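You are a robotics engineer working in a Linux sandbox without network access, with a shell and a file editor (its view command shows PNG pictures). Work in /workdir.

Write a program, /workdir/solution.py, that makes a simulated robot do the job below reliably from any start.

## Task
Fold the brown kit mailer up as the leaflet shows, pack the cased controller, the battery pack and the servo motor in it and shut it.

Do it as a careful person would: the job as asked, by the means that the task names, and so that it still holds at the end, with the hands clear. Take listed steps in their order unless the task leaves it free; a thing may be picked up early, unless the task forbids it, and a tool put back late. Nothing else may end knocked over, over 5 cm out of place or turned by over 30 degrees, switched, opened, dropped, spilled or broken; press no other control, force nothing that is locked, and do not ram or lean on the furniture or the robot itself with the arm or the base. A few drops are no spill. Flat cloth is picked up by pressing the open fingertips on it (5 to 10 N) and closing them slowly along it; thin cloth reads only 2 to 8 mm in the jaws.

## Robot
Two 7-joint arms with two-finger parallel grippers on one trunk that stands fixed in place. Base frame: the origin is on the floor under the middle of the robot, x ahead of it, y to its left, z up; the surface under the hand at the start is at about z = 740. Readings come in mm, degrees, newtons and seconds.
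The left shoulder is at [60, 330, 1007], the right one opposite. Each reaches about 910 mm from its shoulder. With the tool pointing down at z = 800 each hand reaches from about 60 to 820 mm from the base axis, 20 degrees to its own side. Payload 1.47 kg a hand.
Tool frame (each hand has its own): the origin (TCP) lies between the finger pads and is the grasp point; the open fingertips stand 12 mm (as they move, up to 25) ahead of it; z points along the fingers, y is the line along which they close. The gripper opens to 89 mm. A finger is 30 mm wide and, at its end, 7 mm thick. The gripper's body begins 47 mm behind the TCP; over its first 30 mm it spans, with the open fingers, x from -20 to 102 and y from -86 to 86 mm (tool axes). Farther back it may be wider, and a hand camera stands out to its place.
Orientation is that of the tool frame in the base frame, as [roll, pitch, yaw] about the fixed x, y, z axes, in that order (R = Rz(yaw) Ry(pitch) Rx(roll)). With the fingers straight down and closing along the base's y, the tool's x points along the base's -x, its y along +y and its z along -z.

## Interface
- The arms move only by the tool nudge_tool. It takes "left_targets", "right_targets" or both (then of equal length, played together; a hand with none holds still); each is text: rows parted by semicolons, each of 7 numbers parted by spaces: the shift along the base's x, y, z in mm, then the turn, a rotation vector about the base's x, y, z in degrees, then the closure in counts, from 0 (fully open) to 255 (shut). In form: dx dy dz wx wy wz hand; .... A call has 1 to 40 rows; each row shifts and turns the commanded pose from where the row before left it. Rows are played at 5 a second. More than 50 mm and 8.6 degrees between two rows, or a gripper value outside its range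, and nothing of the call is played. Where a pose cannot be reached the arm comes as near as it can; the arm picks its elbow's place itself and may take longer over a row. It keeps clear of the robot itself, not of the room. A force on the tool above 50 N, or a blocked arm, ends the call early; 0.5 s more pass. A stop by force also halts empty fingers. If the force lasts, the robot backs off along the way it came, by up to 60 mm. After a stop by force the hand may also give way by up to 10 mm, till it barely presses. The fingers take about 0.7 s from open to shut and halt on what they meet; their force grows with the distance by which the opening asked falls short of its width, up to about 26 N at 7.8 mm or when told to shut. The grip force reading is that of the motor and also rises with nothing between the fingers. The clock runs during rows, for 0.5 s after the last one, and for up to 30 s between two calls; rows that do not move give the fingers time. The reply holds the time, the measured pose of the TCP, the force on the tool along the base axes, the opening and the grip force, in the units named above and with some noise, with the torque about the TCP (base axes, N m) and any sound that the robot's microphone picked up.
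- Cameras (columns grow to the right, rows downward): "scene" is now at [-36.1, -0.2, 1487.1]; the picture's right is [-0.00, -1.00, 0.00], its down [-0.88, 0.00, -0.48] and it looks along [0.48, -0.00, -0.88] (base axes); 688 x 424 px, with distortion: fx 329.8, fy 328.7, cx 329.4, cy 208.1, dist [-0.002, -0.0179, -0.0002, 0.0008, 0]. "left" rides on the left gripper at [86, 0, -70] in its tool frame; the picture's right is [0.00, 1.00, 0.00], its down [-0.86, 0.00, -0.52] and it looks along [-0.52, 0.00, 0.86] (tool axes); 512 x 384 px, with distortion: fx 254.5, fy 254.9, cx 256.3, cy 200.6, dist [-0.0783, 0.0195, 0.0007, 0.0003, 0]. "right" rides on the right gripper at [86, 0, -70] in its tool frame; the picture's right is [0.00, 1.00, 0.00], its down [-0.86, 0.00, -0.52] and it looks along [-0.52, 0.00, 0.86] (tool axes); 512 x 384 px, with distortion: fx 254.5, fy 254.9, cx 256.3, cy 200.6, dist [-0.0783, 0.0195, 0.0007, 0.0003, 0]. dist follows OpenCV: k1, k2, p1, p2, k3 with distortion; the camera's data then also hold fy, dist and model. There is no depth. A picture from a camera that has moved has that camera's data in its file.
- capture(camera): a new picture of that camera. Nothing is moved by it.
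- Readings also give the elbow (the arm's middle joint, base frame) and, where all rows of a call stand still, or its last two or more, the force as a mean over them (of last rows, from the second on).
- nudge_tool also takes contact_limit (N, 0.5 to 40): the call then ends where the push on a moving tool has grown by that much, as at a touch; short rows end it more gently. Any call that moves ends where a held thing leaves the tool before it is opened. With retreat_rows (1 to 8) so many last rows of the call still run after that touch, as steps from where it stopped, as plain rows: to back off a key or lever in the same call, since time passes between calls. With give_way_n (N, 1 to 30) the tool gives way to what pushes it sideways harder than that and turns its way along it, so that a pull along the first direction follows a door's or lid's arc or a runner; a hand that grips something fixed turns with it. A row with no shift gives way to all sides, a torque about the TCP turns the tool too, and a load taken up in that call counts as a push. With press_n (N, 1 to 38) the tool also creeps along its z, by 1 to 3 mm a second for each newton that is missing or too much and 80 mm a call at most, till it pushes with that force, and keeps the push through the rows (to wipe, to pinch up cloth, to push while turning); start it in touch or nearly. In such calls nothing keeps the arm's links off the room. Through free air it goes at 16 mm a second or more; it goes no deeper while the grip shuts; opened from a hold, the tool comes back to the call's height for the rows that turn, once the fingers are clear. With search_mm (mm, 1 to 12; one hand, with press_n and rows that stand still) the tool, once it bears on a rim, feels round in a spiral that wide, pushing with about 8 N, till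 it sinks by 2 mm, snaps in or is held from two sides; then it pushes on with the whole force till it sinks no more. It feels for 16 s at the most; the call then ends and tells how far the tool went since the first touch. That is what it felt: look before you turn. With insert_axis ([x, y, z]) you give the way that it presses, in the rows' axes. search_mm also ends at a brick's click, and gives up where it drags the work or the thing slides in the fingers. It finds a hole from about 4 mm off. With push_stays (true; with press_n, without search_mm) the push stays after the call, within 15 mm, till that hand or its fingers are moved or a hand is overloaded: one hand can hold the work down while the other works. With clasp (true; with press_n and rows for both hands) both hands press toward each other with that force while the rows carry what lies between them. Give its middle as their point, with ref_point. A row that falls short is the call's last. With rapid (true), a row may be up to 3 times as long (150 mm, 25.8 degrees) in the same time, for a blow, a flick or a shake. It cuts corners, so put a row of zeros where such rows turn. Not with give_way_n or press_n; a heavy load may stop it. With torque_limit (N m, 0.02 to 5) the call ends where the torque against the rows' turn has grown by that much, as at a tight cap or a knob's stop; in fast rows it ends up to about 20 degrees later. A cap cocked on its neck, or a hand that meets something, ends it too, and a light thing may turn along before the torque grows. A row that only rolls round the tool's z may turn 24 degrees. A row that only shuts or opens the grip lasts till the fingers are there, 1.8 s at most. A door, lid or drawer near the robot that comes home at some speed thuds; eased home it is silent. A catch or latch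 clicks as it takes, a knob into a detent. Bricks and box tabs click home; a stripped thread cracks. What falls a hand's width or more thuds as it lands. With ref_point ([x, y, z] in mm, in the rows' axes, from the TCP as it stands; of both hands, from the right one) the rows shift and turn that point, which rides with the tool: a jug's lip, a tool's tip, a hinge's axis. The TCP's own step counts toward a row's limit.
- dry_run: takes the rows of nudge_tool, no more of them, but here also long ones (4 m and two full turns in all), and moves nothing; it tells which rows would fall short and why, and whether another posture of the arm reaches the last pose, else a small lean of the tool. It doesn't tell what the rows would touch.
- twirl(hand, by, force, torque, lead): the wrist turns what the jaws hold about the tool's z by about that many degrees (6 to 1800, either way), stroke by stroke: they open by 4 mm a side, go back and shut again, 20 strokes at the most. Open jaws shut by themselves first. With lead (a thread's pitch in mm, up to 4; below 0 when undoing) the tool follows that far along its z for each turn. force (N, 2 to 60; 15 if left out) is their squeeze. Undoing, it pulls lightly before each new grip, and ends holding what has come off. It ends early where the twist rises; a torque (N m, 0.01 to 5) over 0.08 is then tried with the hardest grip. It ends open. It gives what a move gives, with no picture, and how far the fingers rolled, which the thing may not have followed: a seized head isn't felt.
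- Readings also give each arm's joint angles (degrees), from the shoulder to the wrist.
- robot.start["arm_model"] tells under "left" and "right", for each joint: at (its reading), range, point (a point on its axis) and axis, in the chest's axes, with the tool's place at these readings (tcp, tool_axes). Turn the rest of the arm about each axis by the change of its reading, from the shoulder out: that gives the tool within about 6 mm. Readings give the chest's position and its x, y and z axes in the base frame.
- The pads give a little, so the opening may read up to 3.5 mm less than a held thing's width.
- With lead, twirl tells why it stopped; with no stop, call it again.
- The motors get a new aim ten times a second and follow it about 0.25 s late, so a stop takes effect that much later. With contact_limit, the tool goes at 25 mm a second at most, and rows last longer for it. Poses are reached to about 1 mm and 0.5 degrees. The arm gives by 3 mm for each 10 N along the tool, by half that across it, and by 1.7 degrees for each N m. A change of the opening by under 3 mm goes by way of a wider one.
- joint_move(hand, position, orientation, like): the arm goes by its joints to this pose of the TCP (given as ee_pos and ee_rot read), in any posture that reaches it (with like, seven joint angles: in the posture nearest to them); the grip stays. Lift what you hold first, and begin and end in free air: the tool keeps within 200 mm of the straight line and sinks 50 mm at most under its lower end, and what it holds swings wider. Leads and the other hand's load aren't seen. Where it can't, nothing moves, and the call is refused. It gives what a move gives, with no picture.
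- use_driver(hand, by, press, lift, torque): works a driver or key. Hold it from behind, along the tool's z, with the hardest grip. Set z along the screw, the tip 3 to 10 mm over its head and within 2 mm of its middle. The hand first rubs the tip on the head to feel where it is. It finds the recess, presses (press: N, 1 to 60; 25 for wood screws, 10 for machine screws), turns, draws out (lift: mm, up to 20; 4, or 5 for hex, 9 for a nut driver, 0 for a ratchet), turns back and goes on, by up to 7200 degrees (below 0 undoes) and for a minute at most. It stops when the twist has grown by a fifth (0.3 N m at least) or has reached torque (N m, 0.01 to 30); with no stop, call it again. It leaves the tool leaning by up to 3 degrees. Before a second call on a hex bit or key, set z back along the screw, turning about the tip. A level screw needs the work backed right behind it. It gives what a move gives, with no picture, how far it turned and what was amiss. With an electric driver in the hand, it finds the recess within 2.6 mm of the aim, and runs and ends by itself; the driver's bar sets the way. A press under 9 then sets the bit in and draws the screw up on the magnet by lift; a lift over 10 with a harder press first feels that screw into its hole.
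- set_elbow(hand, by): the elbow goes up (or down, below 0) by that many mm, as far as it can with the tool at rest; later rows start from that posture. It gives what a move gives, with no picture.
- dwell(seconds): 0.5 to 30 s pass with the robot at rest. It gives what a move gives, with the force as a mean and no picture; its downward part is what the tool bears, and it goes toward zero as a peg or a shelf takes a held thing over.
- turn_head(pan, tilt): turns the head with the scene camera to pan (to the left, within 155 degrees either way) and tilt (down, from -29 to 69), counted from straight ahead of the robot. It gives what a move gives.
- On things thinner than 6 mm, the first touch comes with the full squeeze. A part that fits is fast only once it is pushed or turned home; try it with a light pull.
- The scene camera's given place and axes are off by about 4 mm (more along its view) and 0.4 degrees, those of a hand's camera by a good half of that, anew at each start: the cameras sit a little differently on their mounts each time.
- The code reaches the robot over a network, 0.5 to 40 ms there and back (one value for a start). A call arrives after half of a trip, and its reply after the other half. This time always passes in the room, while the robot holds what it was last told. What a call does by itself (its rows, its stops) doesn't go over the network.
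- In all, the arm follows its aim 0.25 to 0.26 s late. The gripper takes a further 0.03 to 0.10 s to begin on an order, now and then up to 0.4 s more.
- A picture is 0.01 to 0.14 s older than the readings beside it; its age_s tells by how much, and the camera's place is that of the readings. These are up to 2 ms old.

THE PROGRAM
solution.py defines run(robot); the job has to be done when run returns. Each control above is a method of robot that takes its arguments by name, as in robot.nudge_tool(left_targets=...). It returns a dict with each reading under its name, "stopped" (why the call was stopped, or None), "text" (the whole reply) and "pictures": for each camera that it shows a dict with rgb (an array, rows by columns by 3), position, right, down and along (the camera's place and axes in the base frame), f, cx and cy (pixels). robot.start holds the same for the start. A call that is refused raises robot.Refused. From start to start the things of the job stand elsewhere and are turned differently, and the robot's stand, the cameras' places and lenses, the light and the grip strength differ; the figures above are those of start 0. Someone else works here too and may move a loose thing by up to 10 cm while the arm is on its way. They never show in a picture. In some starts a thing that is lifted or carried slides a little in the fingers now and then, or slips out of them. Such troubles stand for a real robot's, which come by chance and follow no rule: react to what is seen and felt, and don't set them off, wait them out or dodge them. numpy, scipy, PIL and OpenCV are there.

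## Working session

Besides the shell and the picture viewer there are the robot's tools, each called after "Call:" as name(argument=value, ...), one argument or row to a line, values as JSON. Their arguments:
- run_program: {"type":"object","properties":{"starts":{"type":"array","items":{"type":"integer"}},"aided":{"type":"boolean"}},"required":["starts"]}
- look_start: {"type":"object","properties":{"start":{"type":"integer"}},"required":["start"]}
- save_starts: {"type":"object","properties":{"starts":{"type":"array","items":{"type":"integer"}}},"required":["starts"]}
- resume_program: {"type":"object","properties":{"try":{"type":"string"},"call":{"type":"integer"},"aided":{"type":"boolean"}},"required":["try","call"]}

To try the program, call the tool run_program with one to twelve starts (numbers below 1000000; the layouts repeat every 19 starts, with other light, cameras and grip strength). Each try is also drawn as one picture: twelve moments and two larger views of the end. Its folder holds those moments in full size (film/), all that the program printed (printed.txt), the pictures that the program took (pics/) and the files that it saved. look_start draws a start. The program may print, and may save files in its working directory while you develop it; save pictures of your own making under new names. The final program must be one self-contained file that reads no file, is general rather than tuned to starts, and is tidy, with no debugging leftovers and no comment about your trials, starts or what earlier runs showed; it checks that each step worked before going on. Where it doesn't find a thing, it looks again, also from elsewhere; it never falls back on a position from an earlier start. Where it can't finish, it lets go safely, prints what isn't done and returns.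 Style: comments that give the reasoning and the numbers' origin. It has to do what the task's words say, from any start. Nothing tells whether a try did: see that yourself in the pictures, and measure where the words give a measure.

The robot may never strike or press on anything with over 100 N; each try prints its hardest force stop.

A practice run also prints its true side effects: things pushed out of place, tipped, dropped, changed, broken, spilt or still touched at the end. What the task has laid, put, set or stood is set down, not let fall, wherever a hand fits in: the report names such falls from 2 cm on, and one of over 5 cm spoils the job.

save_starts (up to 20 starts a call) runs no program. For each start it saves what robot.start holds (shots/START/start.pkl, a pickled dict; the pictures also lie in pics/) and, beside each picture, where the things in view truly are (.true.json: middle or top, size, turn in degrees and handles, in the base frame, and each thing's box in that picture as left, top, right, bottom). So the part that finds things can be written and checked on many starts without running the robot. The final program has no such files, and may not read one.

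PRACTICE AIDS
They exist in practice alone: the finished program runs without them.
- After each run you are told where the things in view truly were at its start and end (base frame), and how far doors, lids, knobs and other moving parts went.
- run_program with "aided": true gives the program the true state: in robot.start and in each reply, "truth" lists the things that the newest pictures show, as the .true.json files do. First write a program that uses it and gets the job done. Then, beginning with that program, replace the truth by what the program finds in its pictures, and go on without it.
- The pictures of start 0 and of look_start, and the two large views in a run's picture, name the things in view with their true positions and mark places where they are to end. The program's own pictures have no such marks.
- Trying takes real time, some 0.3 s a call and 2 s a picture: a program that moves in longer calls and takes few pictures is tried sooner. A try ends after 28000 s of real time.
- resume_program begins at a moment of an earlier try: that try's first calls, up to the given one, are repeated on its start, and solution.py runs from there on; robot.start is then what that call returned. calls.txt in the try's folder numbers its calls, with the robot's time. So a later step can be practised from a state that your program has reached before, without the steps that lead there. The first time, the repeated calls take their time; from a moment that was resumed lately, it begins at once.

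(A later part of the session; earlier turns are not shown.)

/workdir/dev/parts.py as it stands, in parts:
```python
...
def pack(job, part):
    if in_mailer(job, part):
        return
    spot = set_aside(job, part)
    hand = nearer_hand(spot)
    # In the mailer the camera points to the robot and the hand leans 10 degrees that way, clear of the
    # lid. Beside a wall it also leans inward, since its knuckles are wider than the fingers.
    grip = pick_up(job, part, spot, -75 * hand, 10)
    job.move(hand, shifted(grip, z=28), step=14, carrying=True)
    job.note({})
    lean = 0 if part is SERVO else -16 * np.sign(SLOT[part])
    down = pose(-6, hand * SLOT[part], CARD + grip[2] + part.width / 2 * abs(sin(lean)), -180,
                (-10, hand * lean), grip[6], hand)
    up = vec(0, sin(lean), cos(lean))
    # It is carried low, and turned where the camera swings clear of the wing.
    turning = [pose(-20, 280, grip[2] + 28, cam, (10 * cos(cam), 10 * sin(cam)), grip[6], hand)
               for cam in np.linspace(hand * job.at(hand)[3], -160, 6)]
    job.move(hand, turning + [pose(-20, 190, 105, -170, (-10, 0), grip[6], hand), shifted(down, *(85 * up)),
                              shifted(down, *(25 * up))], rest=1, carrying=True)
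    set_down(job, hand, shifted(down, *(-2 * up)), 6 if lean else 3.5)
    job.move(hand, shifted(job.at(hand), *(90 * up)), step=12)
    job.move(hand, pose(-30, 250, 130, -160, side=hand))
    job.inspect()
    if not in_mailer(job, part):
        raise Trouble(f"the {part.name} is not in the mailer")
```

```bash
cd /workdir/dev; cat fold.py
```

```text
# ---------------------------------------------------------------- ways to hold card

def let_go(job, hand):
    """Opens a little and backs out along the fingers, though never toward the leaflet."""
    opened = shifted(job.at(hand), z=2, gap=np.clip(job.opening(hand) + 6, 24, 89))
    x, y, z, cam, _, lean, gap = opened
    job.move(hand, [opened] * 3 + [pose(x, y + 90 * sin(lean), z + 90 * cos(lean), cam, (0, lean), gap)], step=18)


def hold_down(job, hand, p, newtons):
    """Presses flat card on the table with both fingertips; p is the pose at z = 0."""
    axes = attitude(p)
    touch = CARD + 15 * abs(axes[2, 0]) + (p[6] / 2 + 7) * abs(axes[2, 1])  # a fingertip is 30 by 7 mm
    job.reach(hand, [shifted(p, z=50), shifted(p, z=touch + 12), shifted(p, z=touch + 2)])
    job.press(hand, newtons, axes[:, 2] + vec(0, 0, -1), rest=8)


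def check_pinch(job, hand, what):
    if not 1.2 < job.opening(hand) < 6:
        raise Trouble(f"the fingers have missed the {what}")


def bring(job, hand, x, y, grip_y=70, lean=12, height=27):
    """Pinches the raised front wall and slides the mailer to (x, y), square to the robot."""
    grip = pose(-HALF_X - 1, grip_y, height, 90, (0, lean), 0, hand)
    job.move(hand, [shifted(grip, y=hand * 60, z=140, gap=30), shifted(grip, z=80, gap=30), shifted(grip, gap=30)])
    job.move(hand, grip, rest=2)
    check_pinch(job, hand, "front wall")
    job.note({"x": x, "y": y, "yaw": 0, "front": 90, "rock": 0})
    job.move(hand, grip, step=12)


def hold_for_work(job, hand, grip_y=70):
    """Holds the mailer 440 mm ahead, where a hand can lean in from either side without stretching its
    wrist straight, but on the table and 250 mm from the leaflet, which stands 500 mm behind the edge."""
    bring(job, hand, np.clip(440, job.edge() + 66, job.edge() + 250), 0, grip_y)


def lift_edge(job, hand, inward, radius, start, end, newtons):
    """Lifts an edge by friction: follows its arc from `start` to `end` degrees, 4 mm a row, while
    pushing it toward the crease. Higher up, the push slants down with the panel."""
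    angles = start + np.r_[np.zeros(5), 0.2, 0.4, 0.8, 1.5,
                           np.linspace(2.5, end - start, int((end - start) * radius / 230))]
    for first, *others in (angles[:17], angles[16:]):
        path = [shifted(job.at(hand), inward * radius * (cos(first) - cos(t)), 0, radius * (sin(t) - sin(first)))
                for t in others]
        job.press(hand, newtons, vec(inward, 0, -0.8 * sin(first)), path, rest=2)
        if inward * (job.at(hand) - path[-1])[0] > 15 or inward * job.force(hand)[0] > -1.2:
            raise Trouble("the card's edge has slipped off the finger")


# ---------------------------------------------------------------- folding
# A crease keeps little more than half the angle that it was bent to, and most when it is held there
# for some seconds. So whatever is to stand upright is first bent to 140 degrees or more and held.
# Paths are those of the fingertips in the mailer's frame and follow from the panels' sizes.

def leading_hand(job):
    """The hand toward which the lid is turned, as the shoulders see it: the arms do not cross
    if that one works behind."""
    return LEFT if job.state["yaw"] > job.state["y"] / 20 else RIGHT


def fold_front_wall(job):
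    """The front crease is too stiff to lift its short wall by friction. So one hand holds the back
    wall, and the other lifts front wall and base as one long lever, then buckles the crease between."""
    holder = leading_hand(job)
    hand, lever = -holder, 121 + HALF_X
    # Both work in one line, beside the thumb notch; a far mailer they take on the holder's side.
    wrist = job.frame.to_base(pose(190, 20, 0, 0, side=hand))
    y = 26 if norm(wrist[:2] - SHOULDER[holder]) < 715 else -55
    hold = pose(82, hand * (y - 6), 0, 0, (22, 0), 36)

    def blade(x, z):
        return pose(x - 7, y, z, -90, (-8, 0), side=hand)

    def on_wall(t, r):
        return blade(-HALF_X - r * cos(t) - 1.5 * sin(t), 1.5 + r * sin(t) - 1.5 * cos(t))

    # The rubber pad of an open finger is the only thing that grips the edge of card lying flat.
    # The hand leans just enough to keep its other finger off the card.
    catch = pose(-96, y, 0, -90, (-5, 0), 60, hand)
    job.move_both({holder: pose(70, 120, 110, 0, (12, 0), 36, holder), hand: shifted(catch, 20, hand * 60, 120)})
    hold_down(job, holder, hold, 24)
    if job.inside_table(job.frame.to_base(shifted(catch, -30))) < 20:
        # The finger needs table to stand on. The holder drags the blank, as it grips better than the table.
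        job.press(holder, 24, path=shifted(job.at(holder), 22), step=3)
        job.note(dict(zip("xy", job.frame.to_base(pose(22, 0, 0, 0)))))
    job.locate()
    if norm(job.tip(holder)[:2] - hold[:2]) > 12:
        raise Trouble("the mailer has been moved")
    if job.angle("back") < 4:
        job.reach(hand, [shifted(catch, z=z) for z in (60, 15, 7)])
        job.press(hand, 2, rest=10)
        for way in (7, 3, 3):
            job.press(hand, 2, path=shifted(job.at(hand), way), step=1, rest=2)
            if job.force(hand)[0] < -2.5:
                break
        lift_edge(job, hand, 1, lever, 0, 30, 10)
        job.wait(hand, 3.2)
        job.move(hand, [shifted(job.at(hand), -25, 0, -30), shifted(job.at(hand), -55, 0, -35)], step=12)
    # The edge now stays 6 degrees up, and the shut fingers get a deep hold on it.
    job.move(hand, [blade(-135, 45), blade(-127, 15)], step=12, rest=2)
    job.move(hand, blade(-125, 4.5), step=6)
    job.press(hand, 8, (1, 0, 0))
    lift_edge(job, hand, 1, lever, 6, 38, 9)
    job.wait(hand, 2.2)
    job.move(hand, [blade(-74, 96), blade(-62, 96), blade(-43, 88), blade(-45, 70), blade(-43, 55),
                    on_wall(120, 53), on_wall(135, 51), on_wall(142, 49)], step=4)
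    job.press(hand, 14, vec(0.45, 0, -0.9), rest=39)
    job.move(hand, [on_wall(t, 50) for t in range(135, 74, -15)] + [blade(-88, 55), blade(-88, 120)], step=8)
    let_go(job, holder)
    job.note({"back": 6, "rock": -6})
    job.confirm({"front": 85})


def near_place(job):
    """Where the mailer's lid, lying flat, is both within reach and short of the leaflet. If the
    table's edge keeps it far off, it goes toward the hand that is to lift it."""
    x = np.clip(345, job.edge() + 66, job.edge() + 180)
    return x, leading_hand(job) * (0.9 * (x - 345) - 20)


def raise_lid(job, hand):
    """Lifts lid and back wall by the rear edge of a wing, 170 mm from the crease, and tips them just
    past upright. They come to rest at 45 degrees, where a finger gets behind them."""
    job.move(hand, pose(150, 230, 200, 90, side=hand))
    bring(job, -hand, *near_place(job), grip_y=-20, lean=0, height=32)
    job.press(-hand, 5, rest=14)
    job.reach(hand, [pose(240, 109, 100, 90, side=hand), pose(240, 109, 6, 90, (5, 0), 0, hand)])
    job.press(hand, 5, (-1, 0, 0), rest=10)
    lift_edge(job, hand, -1, 170, 9, 38, 5)
    # The tip stays 15 mm under the edge. Deeper, the edge would jam on the finger and buckle the lid's crease.
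    job.move(hand, [pose(61 + 170 * cos(t), 109, 170 * sin(t) - 14, 90, (5, 0), 0, hand)
                    for t in (44, 52, 62, 74, 86, 96, 104)], step=10, rest=8)
    job.move(hand, [pose(170, 109, 140, 90, side=hand), pose(265, 109, 120, 90, (-5, 0), side=hand)], step=20)
    let_go(job, -hand)
    job.note({"back": 45})


def fold_back_wall(job):
    hand = leading_hand(job)

    def behind(t, r, y=-20, lower=0):
        return pose(HALF_X + r * cos(t) + 8.5, y, 1.5 + r * sin(t) - lower, 90, side=hand)

    if job.angle("back") < 35:
        raise_lid(job, hand)
    else:
        job.move(hand, pose(265, 170, 150, 90, (-5, 0), side=hand))
    job.move_both({-hand: pose(0, 205, 110, 90, (0, 0), 80, -hand), hand: pose(265, 40, 120, 90, (-5, 0), side=hand)})
    hold_down(job, -hand, pose(0, 207, 0, 90, (0, 3), 80, -hand), 20)
    job.locate(creases=["back"])
    if job.angle("back") < 35:
        raise Trouble("the lid has fallen back")
    # The finger hooks the flap's end, and slides down to the wall itself once the lid is out of its way.
    job.move(hand, [behind(t, 232, y, 25) for t, y in ((50, 40), (60, 40), (75, 30), (90, 20))] + [behind(105, 205, 0)]
             + [behind(t, r) for t, r in ((120, 190), (130, 140), (136, 100), (140, 70), (142, 60))], step=12)
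    job.wait(hand, 8)
    job.move(hand, [behind(130, 100), behind(122, 150)] + [behind(t, 215) for t in (115, 100, 85, 72)], step=14)
    job.move(hand, [shifted(job.at(hand), z=50), pose(60, 220, 250, 90, side=hand)])
    let_go(job, -hand)
    job.confirm({"back": 82}, slack=15)


def fold_ears(job, hand):
    """Sweeps both ears of one side in till they nearly lie on their walls."""
    def rear_pad(x, y, z, lean):
        return pose(x - 18, y, z, 90, (0, lean), 36, hand)

    def blade(x, y, z=22):
        return pose(x, y, z, 90, (0, 12), 0, hand)

    # At the back the hand leans out, or its body would catch the wing above the ear.
    back = [rear_pad(78, 148, 20, 33), rear_pad(48, 146, 20, 33), rear_pad(22, 134, 20, 30),
            rear_pad(17, 112, 18, 18), rear_pad(17, 90, 16, 12), rear_pad(17, 66, 16, 12)]
    front = [blade(-84, 148), blade(-45, 146), blade(-24, 130), blade(-19, 108), blade(-19, 66)]
    hold_for_work(job, -hand)
    job.move(hand, [rear_pad(78, 185, 90, 33), rear_pad(78, 180, 22, 33)])
    job.move(hand, back, step=8, rest=15)
    job.move(hand, back[:1:-1] + [blade(-10, 180), blade(-84, 185)], step=12)
    job.move(hand, front, step=8, rest=12)
    job.move(hand, front[:1:-1] + [blade(-30, 160, 90), blade(-30, 200, 120)], step=12)
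    let_go(job, -hand)
    job.confirm({NAME[hand] + " front ear": 83, NAME[hand] + " back ear": 83}, slack=30)


def hold_by_flap(job, hand):
    """Holds the lid upright by its flap. A sagging back wall would tilt its ears into the fold of the
    side wall. The lid is first pushed forward, so that it is sure to come between the open fingers."""
    def at(x, y, z, gap, lean=0):
        return pose(x, y, z, 90, (lean, 8), gap, hand)

    job.move(hand, [at(175, 170, 205, 0), at(175, 55, 200, 0), at(120, 55, 205, 0)])
    job.move(hand, [at(60, 55, 212, 0), at(90, 55, 222, 0), at(90, 55, 245, 20)], step=12)
    job.move(hand, [at(70, 55, 245, 80)] * 4 + [at(70, 55, 208, 80), at(28, 55, 208, 66, -6)], step=15)
    job.move(hand, [at(40, 55, 208, 30, -6), at(49, 55, 208, 8, -6), at(50, 55, 208, 0, -6)], step=6, rest=3)
    check_pinch(job, hand, "flap")
    job.note({"back": 90})


def astride(inner, outer, z, hand, lean=0):
    """The fingertips at Y = inner and Y = outer, on either side of a side wall and short of the wing."""
    return pose(-20, (inner + outer) / 2, z, -180, (-7, lean), (outer - inner) / cos(lean), hand)


def raise_side_wall(job, hand):
    """Gets under the edge of a flat side wall, stands it up and carries its inner half over the ears."""
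    def under(t, cam, lean, deep=18, x=-22):
        half = 15 * abs(sin(cam)) + 7 * abs(cos(cam))
        return pose(x, HALF_Y + 134 * cos(t) - deep * sin(lean) + half * cos(lean),
                    1.5 + 134 * sin(t) - deep * cos(lean) - half * sin(lean), cam, (0, lean), 0, hand)

    # The holder tips the mailer by 7 degrees, which lifts the edge 40 mm off the table.
    level, first = job.at(-hand), under(16, -90, 40, 14, -10)
    job.move_both({-hand: [level, level + pose(0, 26, 4.5, 0, (0, 7), 0, -hand)],
                   hand: [pose(-10, 270, 100, -90, (0, 15), 0, hand), shifted(first, y=20 * hand)]})
    job.move(hand, [first, under(25, -90, 40, 16, -10), under(35, -90, 40, 16, -10)], step=8)
    job.move_both({-hand: level, hand: under(45, -90, 35, 18, -10)}, step=8)
    job.move(hand, [under(60, -120, 22), under(75, -150, 10), under(90, -180, 0, 22)], step=8)
    job.move(hand, [astride(*tips, hand) for tips in
                    ((100, 100, 110), (86, 100, 104), (74, 106, 95), (66, 114, 85), (62, 114, 72))], step=5)


def gather_side_wall(job, hand):
    """Stands up a side wall that was rolled and has sprung half open: one finger below it, one above."""
    job.move(hand, [pose(-20, 270, 130, -150, gap=80, side=hand), astride(145, 200, 60, hand, 47)])
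    job.move(hand, [astride(92, 145, 59, hand, 49), astride(62, 122, 58, hand, 43), astride(52, 108, 62, hand, 35)], step=6)


def lock_side_wall(job, hand):
    """Rolls a side wall over the ears and presses its tabs into their slots."""
    def jaws(inner, outer, z, lean=0):
        return astride(inner, outer, z, hand, lean)

    outer, top, inner = (NAME[hand] + crease for crease in (" outer", " top", " inner"))
    if job.angle(inner) > 90:
        return
    hold_for_work(job, hand, 60)
    hold_by_flap(job, -hand)
    let_go(job, hand)
    job.move(hand, pose(-70, 240, 110, 90, side=hand))
    job.locate(creases=[outer] if job.angle(top) else [])
    (gather_side_wall if job.angle(top) else raise_side_wall)(job, hand)
    job.note({outer: 48, top: 50, inner: 60})  # as it would rest if let go from here on
    job.move(hand, [jaws(62, 114, 60), jaws(64, 106, 48), jaws(68, 106, 34), jaws(72, 108, 18, -4)], step=5)
    # Only a squeeze low down drives the tabs across the base; higher up they jam on it. The squeeze is
    # eased while the fingers stroke downward, or the tabs would spring back onto the slots' rims.
    job.heard = ""
    job.move(hand, [jaws(80, 108, 18, -4), jaws(88, 108, 19, -4), jaws(94, 107, 20, -3), jaws(100, 100, 20)],
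             step=2, rest=5)
    for gap, z in ((5.5, 20), (9, 13.5)):
        eased = jaws(100 - gap / 2, 100 + gap / 2, z)
        job.move(hand, [eased] * 3 + [shifted(eased, z=-6.5)], step=1, rest=1)
    job.move(hand, [jaws(85, 115, 12)] * 4 + [jaws(85, 115, 85), jaws(100, 100, 82), jaws(100, 100, 73)], step=15, rest=2)
    job.press(hand, 13, rest=10)
    job.move(hand, [jaws(100, 100, 100), pose(-40, 240, 180, -170, side=hand)])
    if "click" not in job.heard:
        raise Trouble("the tabs have not clicked home")
    let_go(job, -hand)
    job.note({outer: 90, top: 82, inner: 98, NAME[hand] + " front ear": 90, NAME[hand] + " back ear": 90})
    job.inspect()


def fold_wing(job, hand):
    """From the side, pushes a wing forward, then squeezes it against the lid."""
    def jaws(front, rear, y):
        return pose((front + rear) / 2, y, 135, 90, (0, 80), rear - front, hand)

    hold_for_work(job, -hand, 60)
    job.move(hand, [jaws(84, 84, 190), jaws(84, 84, 126)])
    job.move(hand, [jaws(45, 45, 126), jaws(28, 50, 116), jaws(26, 76, 100), jaws(26, 76, 48), jaws(26, 76, 48),
                    jaws(37.5, 58, 48)], step=8, rest=15)
    job.move(hand, [jaws(26, 76, 48)] * 3 + [jaws(20, 70, 100), jaws(20, 70, 190)], step=10)
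    let_go(job, -hand)
    job.confirm({NAME[hand] + " wing": 90}, slack=12)


def fold_flap(job, hand):
    """Takes the tuck flap loosely from the side and rolls it forward till the fingers near the wing."""
    def on_flap(roll, gap, y=62):
        bend = roll - min(12, roll / 2)  # the flap lags by its play between the fingers
        return pose(HALF_X - 2 - 36 * sin(bend), y, 176 + 36 * cos(bend), 90 - roll, (0, 90), gap, hand)

    hold_for_work(job, -hand, 60)
    job.move(hand, [on_flap(0, 50, 190), on_flap(0, 50)], rest=1)
    job.move(hand, [on_flap(0, 8)] * 3 + [on_flap(t, 8) for t in (30, 60, 92)], rest=10)
    job.move(hand, [on_flap(70, 8), on_flap(50, 8)] + [on_flap(50, 24)] * 3 + [on_flap(50, 24, 190)])
    let_go(job, -hand)
    job.confirm({"flap": 42}, slack=15)


def shut_lid(job, hand):
    """Spans lid and flap like a tent between the fingers. That keeps the flap bent past square while
    the lid comes down, so it enters behind the front wall. The other hand backs the box."""
    def jaws(front, rear):
        (x, z), span = np.add(front, rear) / 2, np.subtract(rear, front)
        return pose(x, 0, z, 90, (-np.degrees(np.arctan2(span[1], span[0])), 0), norm(span), hand)

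    def tent(lid, flap, r, lean, slack=0):
        """One pad lies r mm down the flap, the other `slack` mm off the lid."""
        front = vec(-109 * sin(lid) - r * sin(lid + flap) + 1.5 * cos(lid + flap),
                    109 * cos(lid) + r * cos(lid + flap) + 1.5 * sin(lid + flap))
        gap = (1.5 - front @ vec(cos(lid), sin(lid))) / cos(lid - lean) + slack
        front += vec(HALF_X, WALL + 1.5)
        return jaws(front, front + gap * vec(cos(lean), sin(lean)))

    stop, first = pose(62, 0, 54, -90, (38, 42), 0, -hand), tent(1, 42, 33, 0, 28)
    job.move(hand, pose(-60, 200, 195, 90, side=hand))
    job.move(-hand, [pose(20, 260, 195, 0, side=-hand), shifted(stop, 40, -hand * 200, 60),
                     shifted(stop, 35, -hand * 120, 10), shifted(stop, 35), shifted(stop, 8)], rest=1)
    job.move(hand, [shifted(first, -100, hand * 30, 45), shifted(first, z=45), shifted(first, z=2)], rest=1)
    job.move(-hand, stop, step=4)
    job.move(hand, [tent(4, 60, 35, 0, 25), tent(8, 77, 37, 0, 22), tent(15, 90, 38, 0, 18), tent(25, 102, 38, 5, 10),
                    tent(35, 110, 38, 10, 5), tent(43, 114, 36, 15)], step=6, rest=2)
    # The flap's end clears the front wall by a few mm only, so what the arms have given is made up for.
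    given = job.tip(-hand)[0] - 63 + job.at(hand)[0] - job.tip(hand)[0]
    job.move(hand, [shifted(tent(*shape), given) for shape in
                    ((47, 114, 36, 17), (57, 114, 35, 20), (65, 111, 32, 20), (73, 104, 24, 20))], step=4, rest=2)
    job.move(hand, [jaws((-74, 76), (-22, 86)), jaws((-80, 70), (-28, 74)), jaws((-80, 68), (-28, 68)),
                    jaws((-80, 64), (-28, 64))], step=4, rest=20)
    job.move(hand, shifted(job.at(hand), z=40), step=4)
    job.move_both({-hand: [shifted(stop, 20), shifted(stop, 20, -hand * 150, 60)], hand: pose(-54, 150, 150, 90, side=hand)})
    job.note({"flap": 90})
    job.confirm({"lid": 90}, slack=5)
```

```bash
cd /workdir/dev; cat harness.py mk.py e9.py f.sh s.sh ed.py fake.py
```

```text
# ======== harness
import builtins, traceback, time
np.set_printoptions(precision=1,suppress=True,linewidth=200)
_LOG=open('log.txt','w'); _ST=open('states.txt','w')
def print(*a,**k): builtins.print(*a,**k,file=_LOG,flush=True)
SH={'front wall':'F','back wall':'B','lid':'lid','tuck flap':'tk','left front ear':'lfe','right front ear':'rfe','left back ear':'lbe','right back ear':'rbe','left outer wall':'lo','left wall top':'lt','left inner wall':'li','right outer wall':'ro','right wall top':'rt','right inner wall':'ri','left lid wing':'lw','right lid wing':'rw'}
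MY={'front':'F','back':'B','lid':'lid','flap':'tk','left front ear':'lfe','right front ear':'rfe','left back ear':'lbe','right back ear':'rbe','left wing':'lw','right wing':'rw'}
_prev={}; _T={}; _J=open('joints.txt','w')
def angles(full=False):
    o=[]
    for k,v in SH.items():
        t=_T.get('brown kit mailer '+k)
        if t and (abs(t['now']-_prev.get(v,0))>1.2 or full and abs(t['now'])>1.2): o.append('%s=%.0f'%(v,t['now'])); _prev[v]=t['now']
    m=_T.get('brown kit mailer')
    if m:
        s='box(%d %d %d y%.0f t%s)'%(*m['centre'],m['yaw']+90,m['tilt'])
        if s!=_prev.get('box') or full: o.append(s)
        _prev['box']=s
    return ' '.join(o)
def items():
    m=_T.get('brown kit mailer')
    return ' '.join('%s%s y%d t%d'%(p.colour[0],f3(Frame(*m['centre'][:2],m['yaw']+90).from_base(np.r_[_T[p.name]['centre'],0,0,0,0])[:3]),_T[p.name]['yaw'],_T[p.name]['tilt']) for p in PARTS if p.name in _T) if m else ''
def held(s):
    if not s.loaded: return ''
    p=s._measured(s.loaded,s.opening(s.loaded),False); c=[((np.array(_T[q.name]['centre'])-p[:3])@attitude(p),_T[q.name]['tilt']) for q in PARTS if q.name in _T]
    d,t=min(c,key=lambda x:norm(x[0])); return 'HELD%s t%d'%(f3(d),t)
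def f3(v,n=0): return '('+' '.join('%.*f'%(n,x) for x in v)+')'
_mb=Arms.move_both
def _move_both(s,paths,*a,**k):
    s.robot.x=[]
    try: return _mb(s,paths,*a,**k)
    finally:
        fr=[f for f in traceback.extract_stack()[:-1] if f.name not in('move','press','move_both','wait')][-1]
        r=s.reading
        if fr.name not in('hover','inspect','overview') or s.robot.x: print('%d t%.0f %s'%(s.robot.n,r['t'],fr.name[:12]),*['%s%s F%s'%(NAME[h][0],f3(s.tip(h)),f3(s.force(h),1) if norm(s.force(h))>1.3 else '')+(' w%.1f'%s.opening(h) if abs(s.opening(h)-s.aim[h][6])>1 else '') for h in paths],angles(),held(s),*s.robot.x)
Arms.move_both=_move_both
class Counted:
    def __init__(s,r,n): s.r=r; s.n=n; s.start=r.start; s.Refused=r.Refused; s.x=[]
    def __getattr__(s,k):
        def f(**kw):
            s.n+=1
            try: r=getattr(s.r,k)(**kw)
            except s.Refused as e: print('!! REFUSED',k,str(e)[:200]); raise
            _T.update({t['name']:t for t in r.get('truth',[])})
            if r.get('stopped'): s.x.append(r['stopped'][11:75])
            s.x+=[l[:160] for l in r['text'].split('\n') if any(w in l for w in('reach','sound','click','heard','thud'))]
            if k=='joint_move' and r.get('stopped'): print('!! joint_move',r['stopped'])
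            if k=='capture': cv2.imwrite('s%d.png'%s.n,r['pictures'][kw['camera']]['rgb'][...,::-1]); __import__('json').dump({a:np.array(b).tolist() for a,b in r['pictures'][kw['camera']].items() if a!='rgb'}|{'camera':kw['camera']},open('s%d.json'%s.n,'w'))
            if 'left_joint angles' in r: builtins.print(s.n,*r['left_joint angles'],*r['right_joint angles'],file=_J,flush=True)
            return r
        return f
def _wrap(name):
    g=getattr(Job,name)
    def f(s,*a,**k):
        builtins.print(s.robot.n,name,{k:float(v) for k,v in s.state.items()},file=_ST,flush=True)
        g(s,*a,**k); st=s.state
        print('%d SEEN'%s.robot.n,*['%s=%.0f'%(v,st[k]) for k,v in MY.items() if abs(st.get(k,0))>2.5],'box(%.1f %.1f y%.1f t%.0f) mis%.3f'%(st['x'],st['y'],st['yaw'],-st.get('rock',0),s.views['scene'].misfit(st)),'| TRUE',angles(True))
    setattr(Job,name,f)
_wrap('locate'); _wrap('survey')
Trouble.__init__=lambda s,*a:(print('!! TROUBLE',str(a[0])[:110]),Exception.__init__(s,*a))[1]
def _run(robot,n,first,last,saved):
    job=Job(Counted(robot,n))
    if saved:
        job.note(saved[0]); job.table=np.float32(saved[1])
        for c in('left','right','scene'): job.look(c)
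    try:
        for i,(what,*step) in list(enumerate(STEPS))[first:last]:
            print('==',i,what,'call',job.robot.n)
            if i: builtins.print(job.robot.n,'STEP',i,({k:float(v) for k,v in job.state.items()},job.table.tolist()),file=_ST,flush=True)
            if attempt(job,*step): print('!! GAVE UP',what); break
            if 'pack' in what or 'shut' in what or 'clear' in what: print('ITEMS',items())
        else: print('== END',angles(True))
    except Exception: print('!!',traceback.format_exc()[-900:])
#!/usr/bin/env python3
# mk.py final | mk.py last_step | mk.py last_step try first_step [call "state changes"]  (prints the call to resume from)
import sys
src=''.join(open(f'/workdir/dev/{f}.py').read() for f in 'core vision job fold parts main'.split())
if sys.argv[1]!='final':
    n,first,saved=0,0,None
    if len(sys.argv)>2:
        first=int(sys.argv[3]); l=[l for l in open(f'/workdir/runs/{sys.argv[2]}/states.txt') if l.split()[1:3]==['STEP',str(first)]][0].split(' ',3)
        n,saved=int(l[0]),eval(l[3]); print('resume call',n)
        if len(sys.argv)>4: n=int(sys.argv[4]); saved[0].update(eval(sys.argv[5]))
    src+=open('/workdir/dev/harness.py').read()+f'def run(robot): _run(robot,{n},{first},{sys.argv[1]},{saved})\n'
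open('/workdir/solution.py','w').write(src); compile(src,'solution.py','exec')

def drag_trials(job,part):
    for part,hand,f in((BATTERY,LEFT,4),(SERVO,LEFT,4),(CONTROLLER,RIGHT,4),(CONTROLLER,RIGHT,8),(BATTERY,LEFT,8)):
        c=_T[part.name]['centre']; p=job.frame.from_base(pose(c[0],c[1],740+part.height,0)); p[3]=90*hand
        job.reach(hand,[shifted(p,z=100),shifted(p,z=5)])
        job.press(hand,f,rest=10); job.press(hand,f,path=shifted(job.at(hand),0,20*hand),step=2,rest=2)
        job.move(hand,shifted(job.at(hand),z=100)); job.look('scene')
        print('TRIAL',part.colour,f,np.subtract(_T[part.name]['centre'],c),_T[part.name]['tilt'])
    job.inspect()
    pack(job,BATTERY)
    for f,d in((4,20),(8,-20),(8,40),(8,-25)):
        c=_T[BATTERY.name]['centre']; p=job.frame.from_base(pose(c[0],c[1],760,0)); p=pose(*p[:3],-180,(-10,-16))
        job.reach(LEFT,[shifted(p,y=-30,z=140),shifted(p,y=-25,z=90),shifted(p,z=9)])
        job.press(LEFT,f,rest=10); job.press(LEFT,f,path=shifted(job.at(LEFT),0,d*.6),step=2,rest=2)
        job.move(LEFT,shifted(job.at(LEFT),y=-25,z=100)); job.look('scene')
        print('TRIAL box',f,d*.6,np.subtract(_T[BATTERY.name]['centre'],c),items())
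STEPS[8]=('trials',drag_trials,0)
#!/bin/bash
cd /workdir; export OMP_NUM_THREADS=1 OPENBLAS_NUM_THREADS=1; (python3 dev/fake.py "range(10)" $@ > /tmp/a.txt 2>&1 &  python3 dev/fake.py "range(10,19)" $@ > /tmp/b.txt 2>&1; wait); cat /tmp/a.txt /tmp/b.txt
#!/bin/bash
# summary of a run number
cd /workdir; for d in runs/$1_*; do echo "## $d"; grep -E "^!!|^== END|^== [0-9]" $d/log.txt | awk '/^== [0-9]/{s=$2; next} {print "  ["s"] "$0}' | sed 's/ [lr][fb]e=90//g; s/ [lr]o=90//g' | cut -c1-${2:-150}; grep ITEMS $d/log.txt | tail -1; done
def edit(name,*pairs):
    f=f'/workdir/dev/{name}.py'; s=open(f).read()
    for a,b in zip(pairs[::2],pairs[1::2]):
        if '…' in a:
            p,q=a.split('…'); assert s.count(p)==1,(s.count(p),p); i=s.index(p); j=s.index(q,i+len(p))+len(q); s=s[:i]+b+s[j:]
        else:
            assert s.count(a)==1,(s.count(a),a); s=s.replace(a,b)
    open(f,'w').write(s)
import warnings; warnings.simplefilter('ignore'); import sys,traceback; sys.path.insert(0,'/workdir/dev')
from kin import *
for f in 'core vision job fold parts main'.split(): exec(compile(open(f'/workdir/dev/{f}.py').read(),f,'exec'))
_mb=Arms.move_both
def mb(s,*a,**k):
    fr=[f for f in traceback.extract_stack()[:-1] if f.filename in('fold','parts','job')]
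    s.robot.tag='%s:%d'%(fr[-1].name,fr[-1].lineno) if fr else ''
    return _mb(s,*a,**k)
Arms.move_both=mb
Job.look=lambda s,c: s.views.setdefault(c,None)
Job.locate=lambda s,*a,**k: s.note({})
check_pinch=lambda *a:None
Arms.force=lambda s,h: vec(8*np.sign(s.at(h)[0]),0,0)
Arms.opening=lambda s,h: s.reading[NAME[h]+'_gripper_width']+(12 if traceback.extract_stack()[-2].name=='pick_up' else 0)
def spots_like(v,st,p,near,within):
    if abs(P[p][:2]-near[:2]).max()<within: yield P[p]
_sd=set_down; _pu=pick_up
def pick_up(job,part,*a,**k):
    global cur; cur=part; return _pu(job,part,*a,**k)
def set_down(job,hand,*a):
    _sd(job,hand,*a); moved.append('%s%s>%s'%(cur.colour[0],P[cur][:2].astype(int),job.aim[hand][:2].astype(int))); P[cur]=vec(*job.aim[hand][:2],P[cur][2])
lo,hi=(int(x) for x in sys.argv[2:4]) if len(sys.argv)>2 else (1,99)
for n in eval(sys.argv[1]):
    T=truth(n); m=T['brown kit mailer']; P={p:vec(*T[p.name]['centre'][:2],T[p.name]['yaw']) for p in PARTS}; moved=[]
    f=Fake(n); job=Job(f); st=dict(x=m['centre'][0],y=m['centre'][1],yaw=m['yaw']+90)
    p=json.load(open(f'/workdir/shots/{n}/pics/000_scene.json')); p['rgb']=cv2.imread(f'/workdir/shots/{n}/pics/000_scene.png')[...,::-1]
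    job.table=table_outline(View('scene',p),st); job.overview(); job.note(st); job.hover(-90); job.hover(90); job.note({})
    for i,(what,step,*args) in list(enumerate(STEPS))[1:hi]:
        if i==lo>1: f.log.clear()
        step(job,*args)
    L=f.log; c=min(L,key=lambda x:x[2]); e=max(L,key=lambda x:x[1]); j=max(L,key=lambda x:max(abs(x[5][6]),abs(x[6][6]))); w=min(L,key=lambda x:min(x[5][5],x[6][5]))
    print(n,'clear %.0f %s-%s %s'%(c[2],c[3],c[4],c[0]),'| J7 %.0f %s'%(max(abs(j[5][6]),abs(j[6][6])),j[0]),'| J6 %.0f %s'%(min(w[5][5],w[6][5]),w[0]),'| IK %.3f %s'%(e[1],e[0]) if e[1]>2e-3 else '',*moved[:-3])
    if len(sys.argv)>4:
        for i,x in enumerate(L):
            if x[0]==sys.argv[4]: print(L[i-1][0],'%.3f %.0f'%x[1:3],x[5].round().astype(int),x[6].round().astype(int))
```

```bash
cd /workdir; sed -i 's/pick_up(job, part, spot, -75 \* hand, 10)/pick_up(job, part, spot, -45 * hand, 10)/' dev/parts.py; time dev/f.sh 8 11 2>&1 | tail -40
```

```text
0 clear 58 wr6-plug pack:125 | J7 151 inspect:84 | J6 18 pack:122  g[404 343]>[399 400]
1 clear 58 wr6-plug pack:125 | J7 155 inspect:84 | J6 20 pack:122  g[544 235]>[539 360] y[409 290]>[400 359]
2 clear 58 wr6-plug pack:125 | J7 157 inspect:84 | J6 18 pack:122  b[ 663 -156]>[ 619 -359]
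3 clear 58 wr6-plug pack:125 | J7 150 inspect:84 | J6 19 pack:122  g[405 164]>[400 360] y[304 238]>[519 360]
4 clear 58 wr6-plug pack:125 | J7 156 inspect:84 | J6 19 pack:122  b[ 609 -283]>[ 600 -360] g[473 210]>[480 360] y[570 176]>[600 360]
5 clear 58 wr6-plug pack:125 | J7 156 inspect:84 | J6 18 pack:122  b[ 507 -214]>[ 499 -359] y[730 190]>[595 460]
6 clear 58 wr6-plug pack:125 | J7 154 inspect:84 | J6 18 pack:122  g[462 192]>[460 359] y[574 224]>[579 360]
7 clear 58 wr6-plug pack:125 | J7 153 inspect:84 | J6 20 pack:122  b[ 336 -272]>[ 339 -360] y[629 313]>[459 400]
8 clear 58 wr6-plug pack:125 | J7 156 inspect:84 | J6 18 pack:122  g[569 313]>[580 359] y[482 287]>[460 359]
9 clear 58 wr6-plug pack:125 | J7 152 inspect:84 | J6 19 pick_up:32  g[459 218]>[379 360]
10 clear 58 wr6-plug pack:125 | J7 149 inspect:84 | J6 16 pick_up:32  b[ 415 -284]>[ 420 -359] y[318 326]>[340 420]
11 clear 58 wr6-plug pack:125 | J7 157 inspect:84 | J6 18 pick_up:32  b[ 489 -306]>[ 479 -359] g[672 344]>[620 360] y[369 240]>[359 360]
12 clear 58 wr6-plug pack:125 | J7 155 inspect:84 | J6 18 pack:122  g[457 275]>[459 359] y[543 129]>[579 360]
13 clear 58 wr6-plug pack:125 | J7 154 inspect:84 | J6 18 pack:122  b[ 354 -233]>[ 359 -359]
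14 clear 58 wr6-plug pack:125 | J7 157 inspect:84 | J6 18 pack:122  g[684 242]>[619 360] y[494 297]>[500 359]
15 clear 58 wr6-plug pack:125 | J7 154 inspect:84 | J6 18 pack:122  g[537 191]>[540 360] y[393 175]>[400 360]
16 clear 58 wr6-plug pack:125 | J7 154 inspect:84 | J6 18 pick_up:32  b[ 474 -307]>[ 479 -359] g[588 271]>[580 360] y[736 134]>[455 363]
17 clear 58 wr6-plug pack:125 | J7 153 inspect:84 | J6 20 pack:122  b[ 495 -227]>[ 499 -360] g[534 271]>[540 360]
18 clear 58 wr6-plug pack:125 | J7 152 inspect:84 | J6 20 pack:122  g[417 220]>[360 359] y[465 320]>[480 360]
real	0m15.639s
user	0m28.457s
sys	0m0.448s
```

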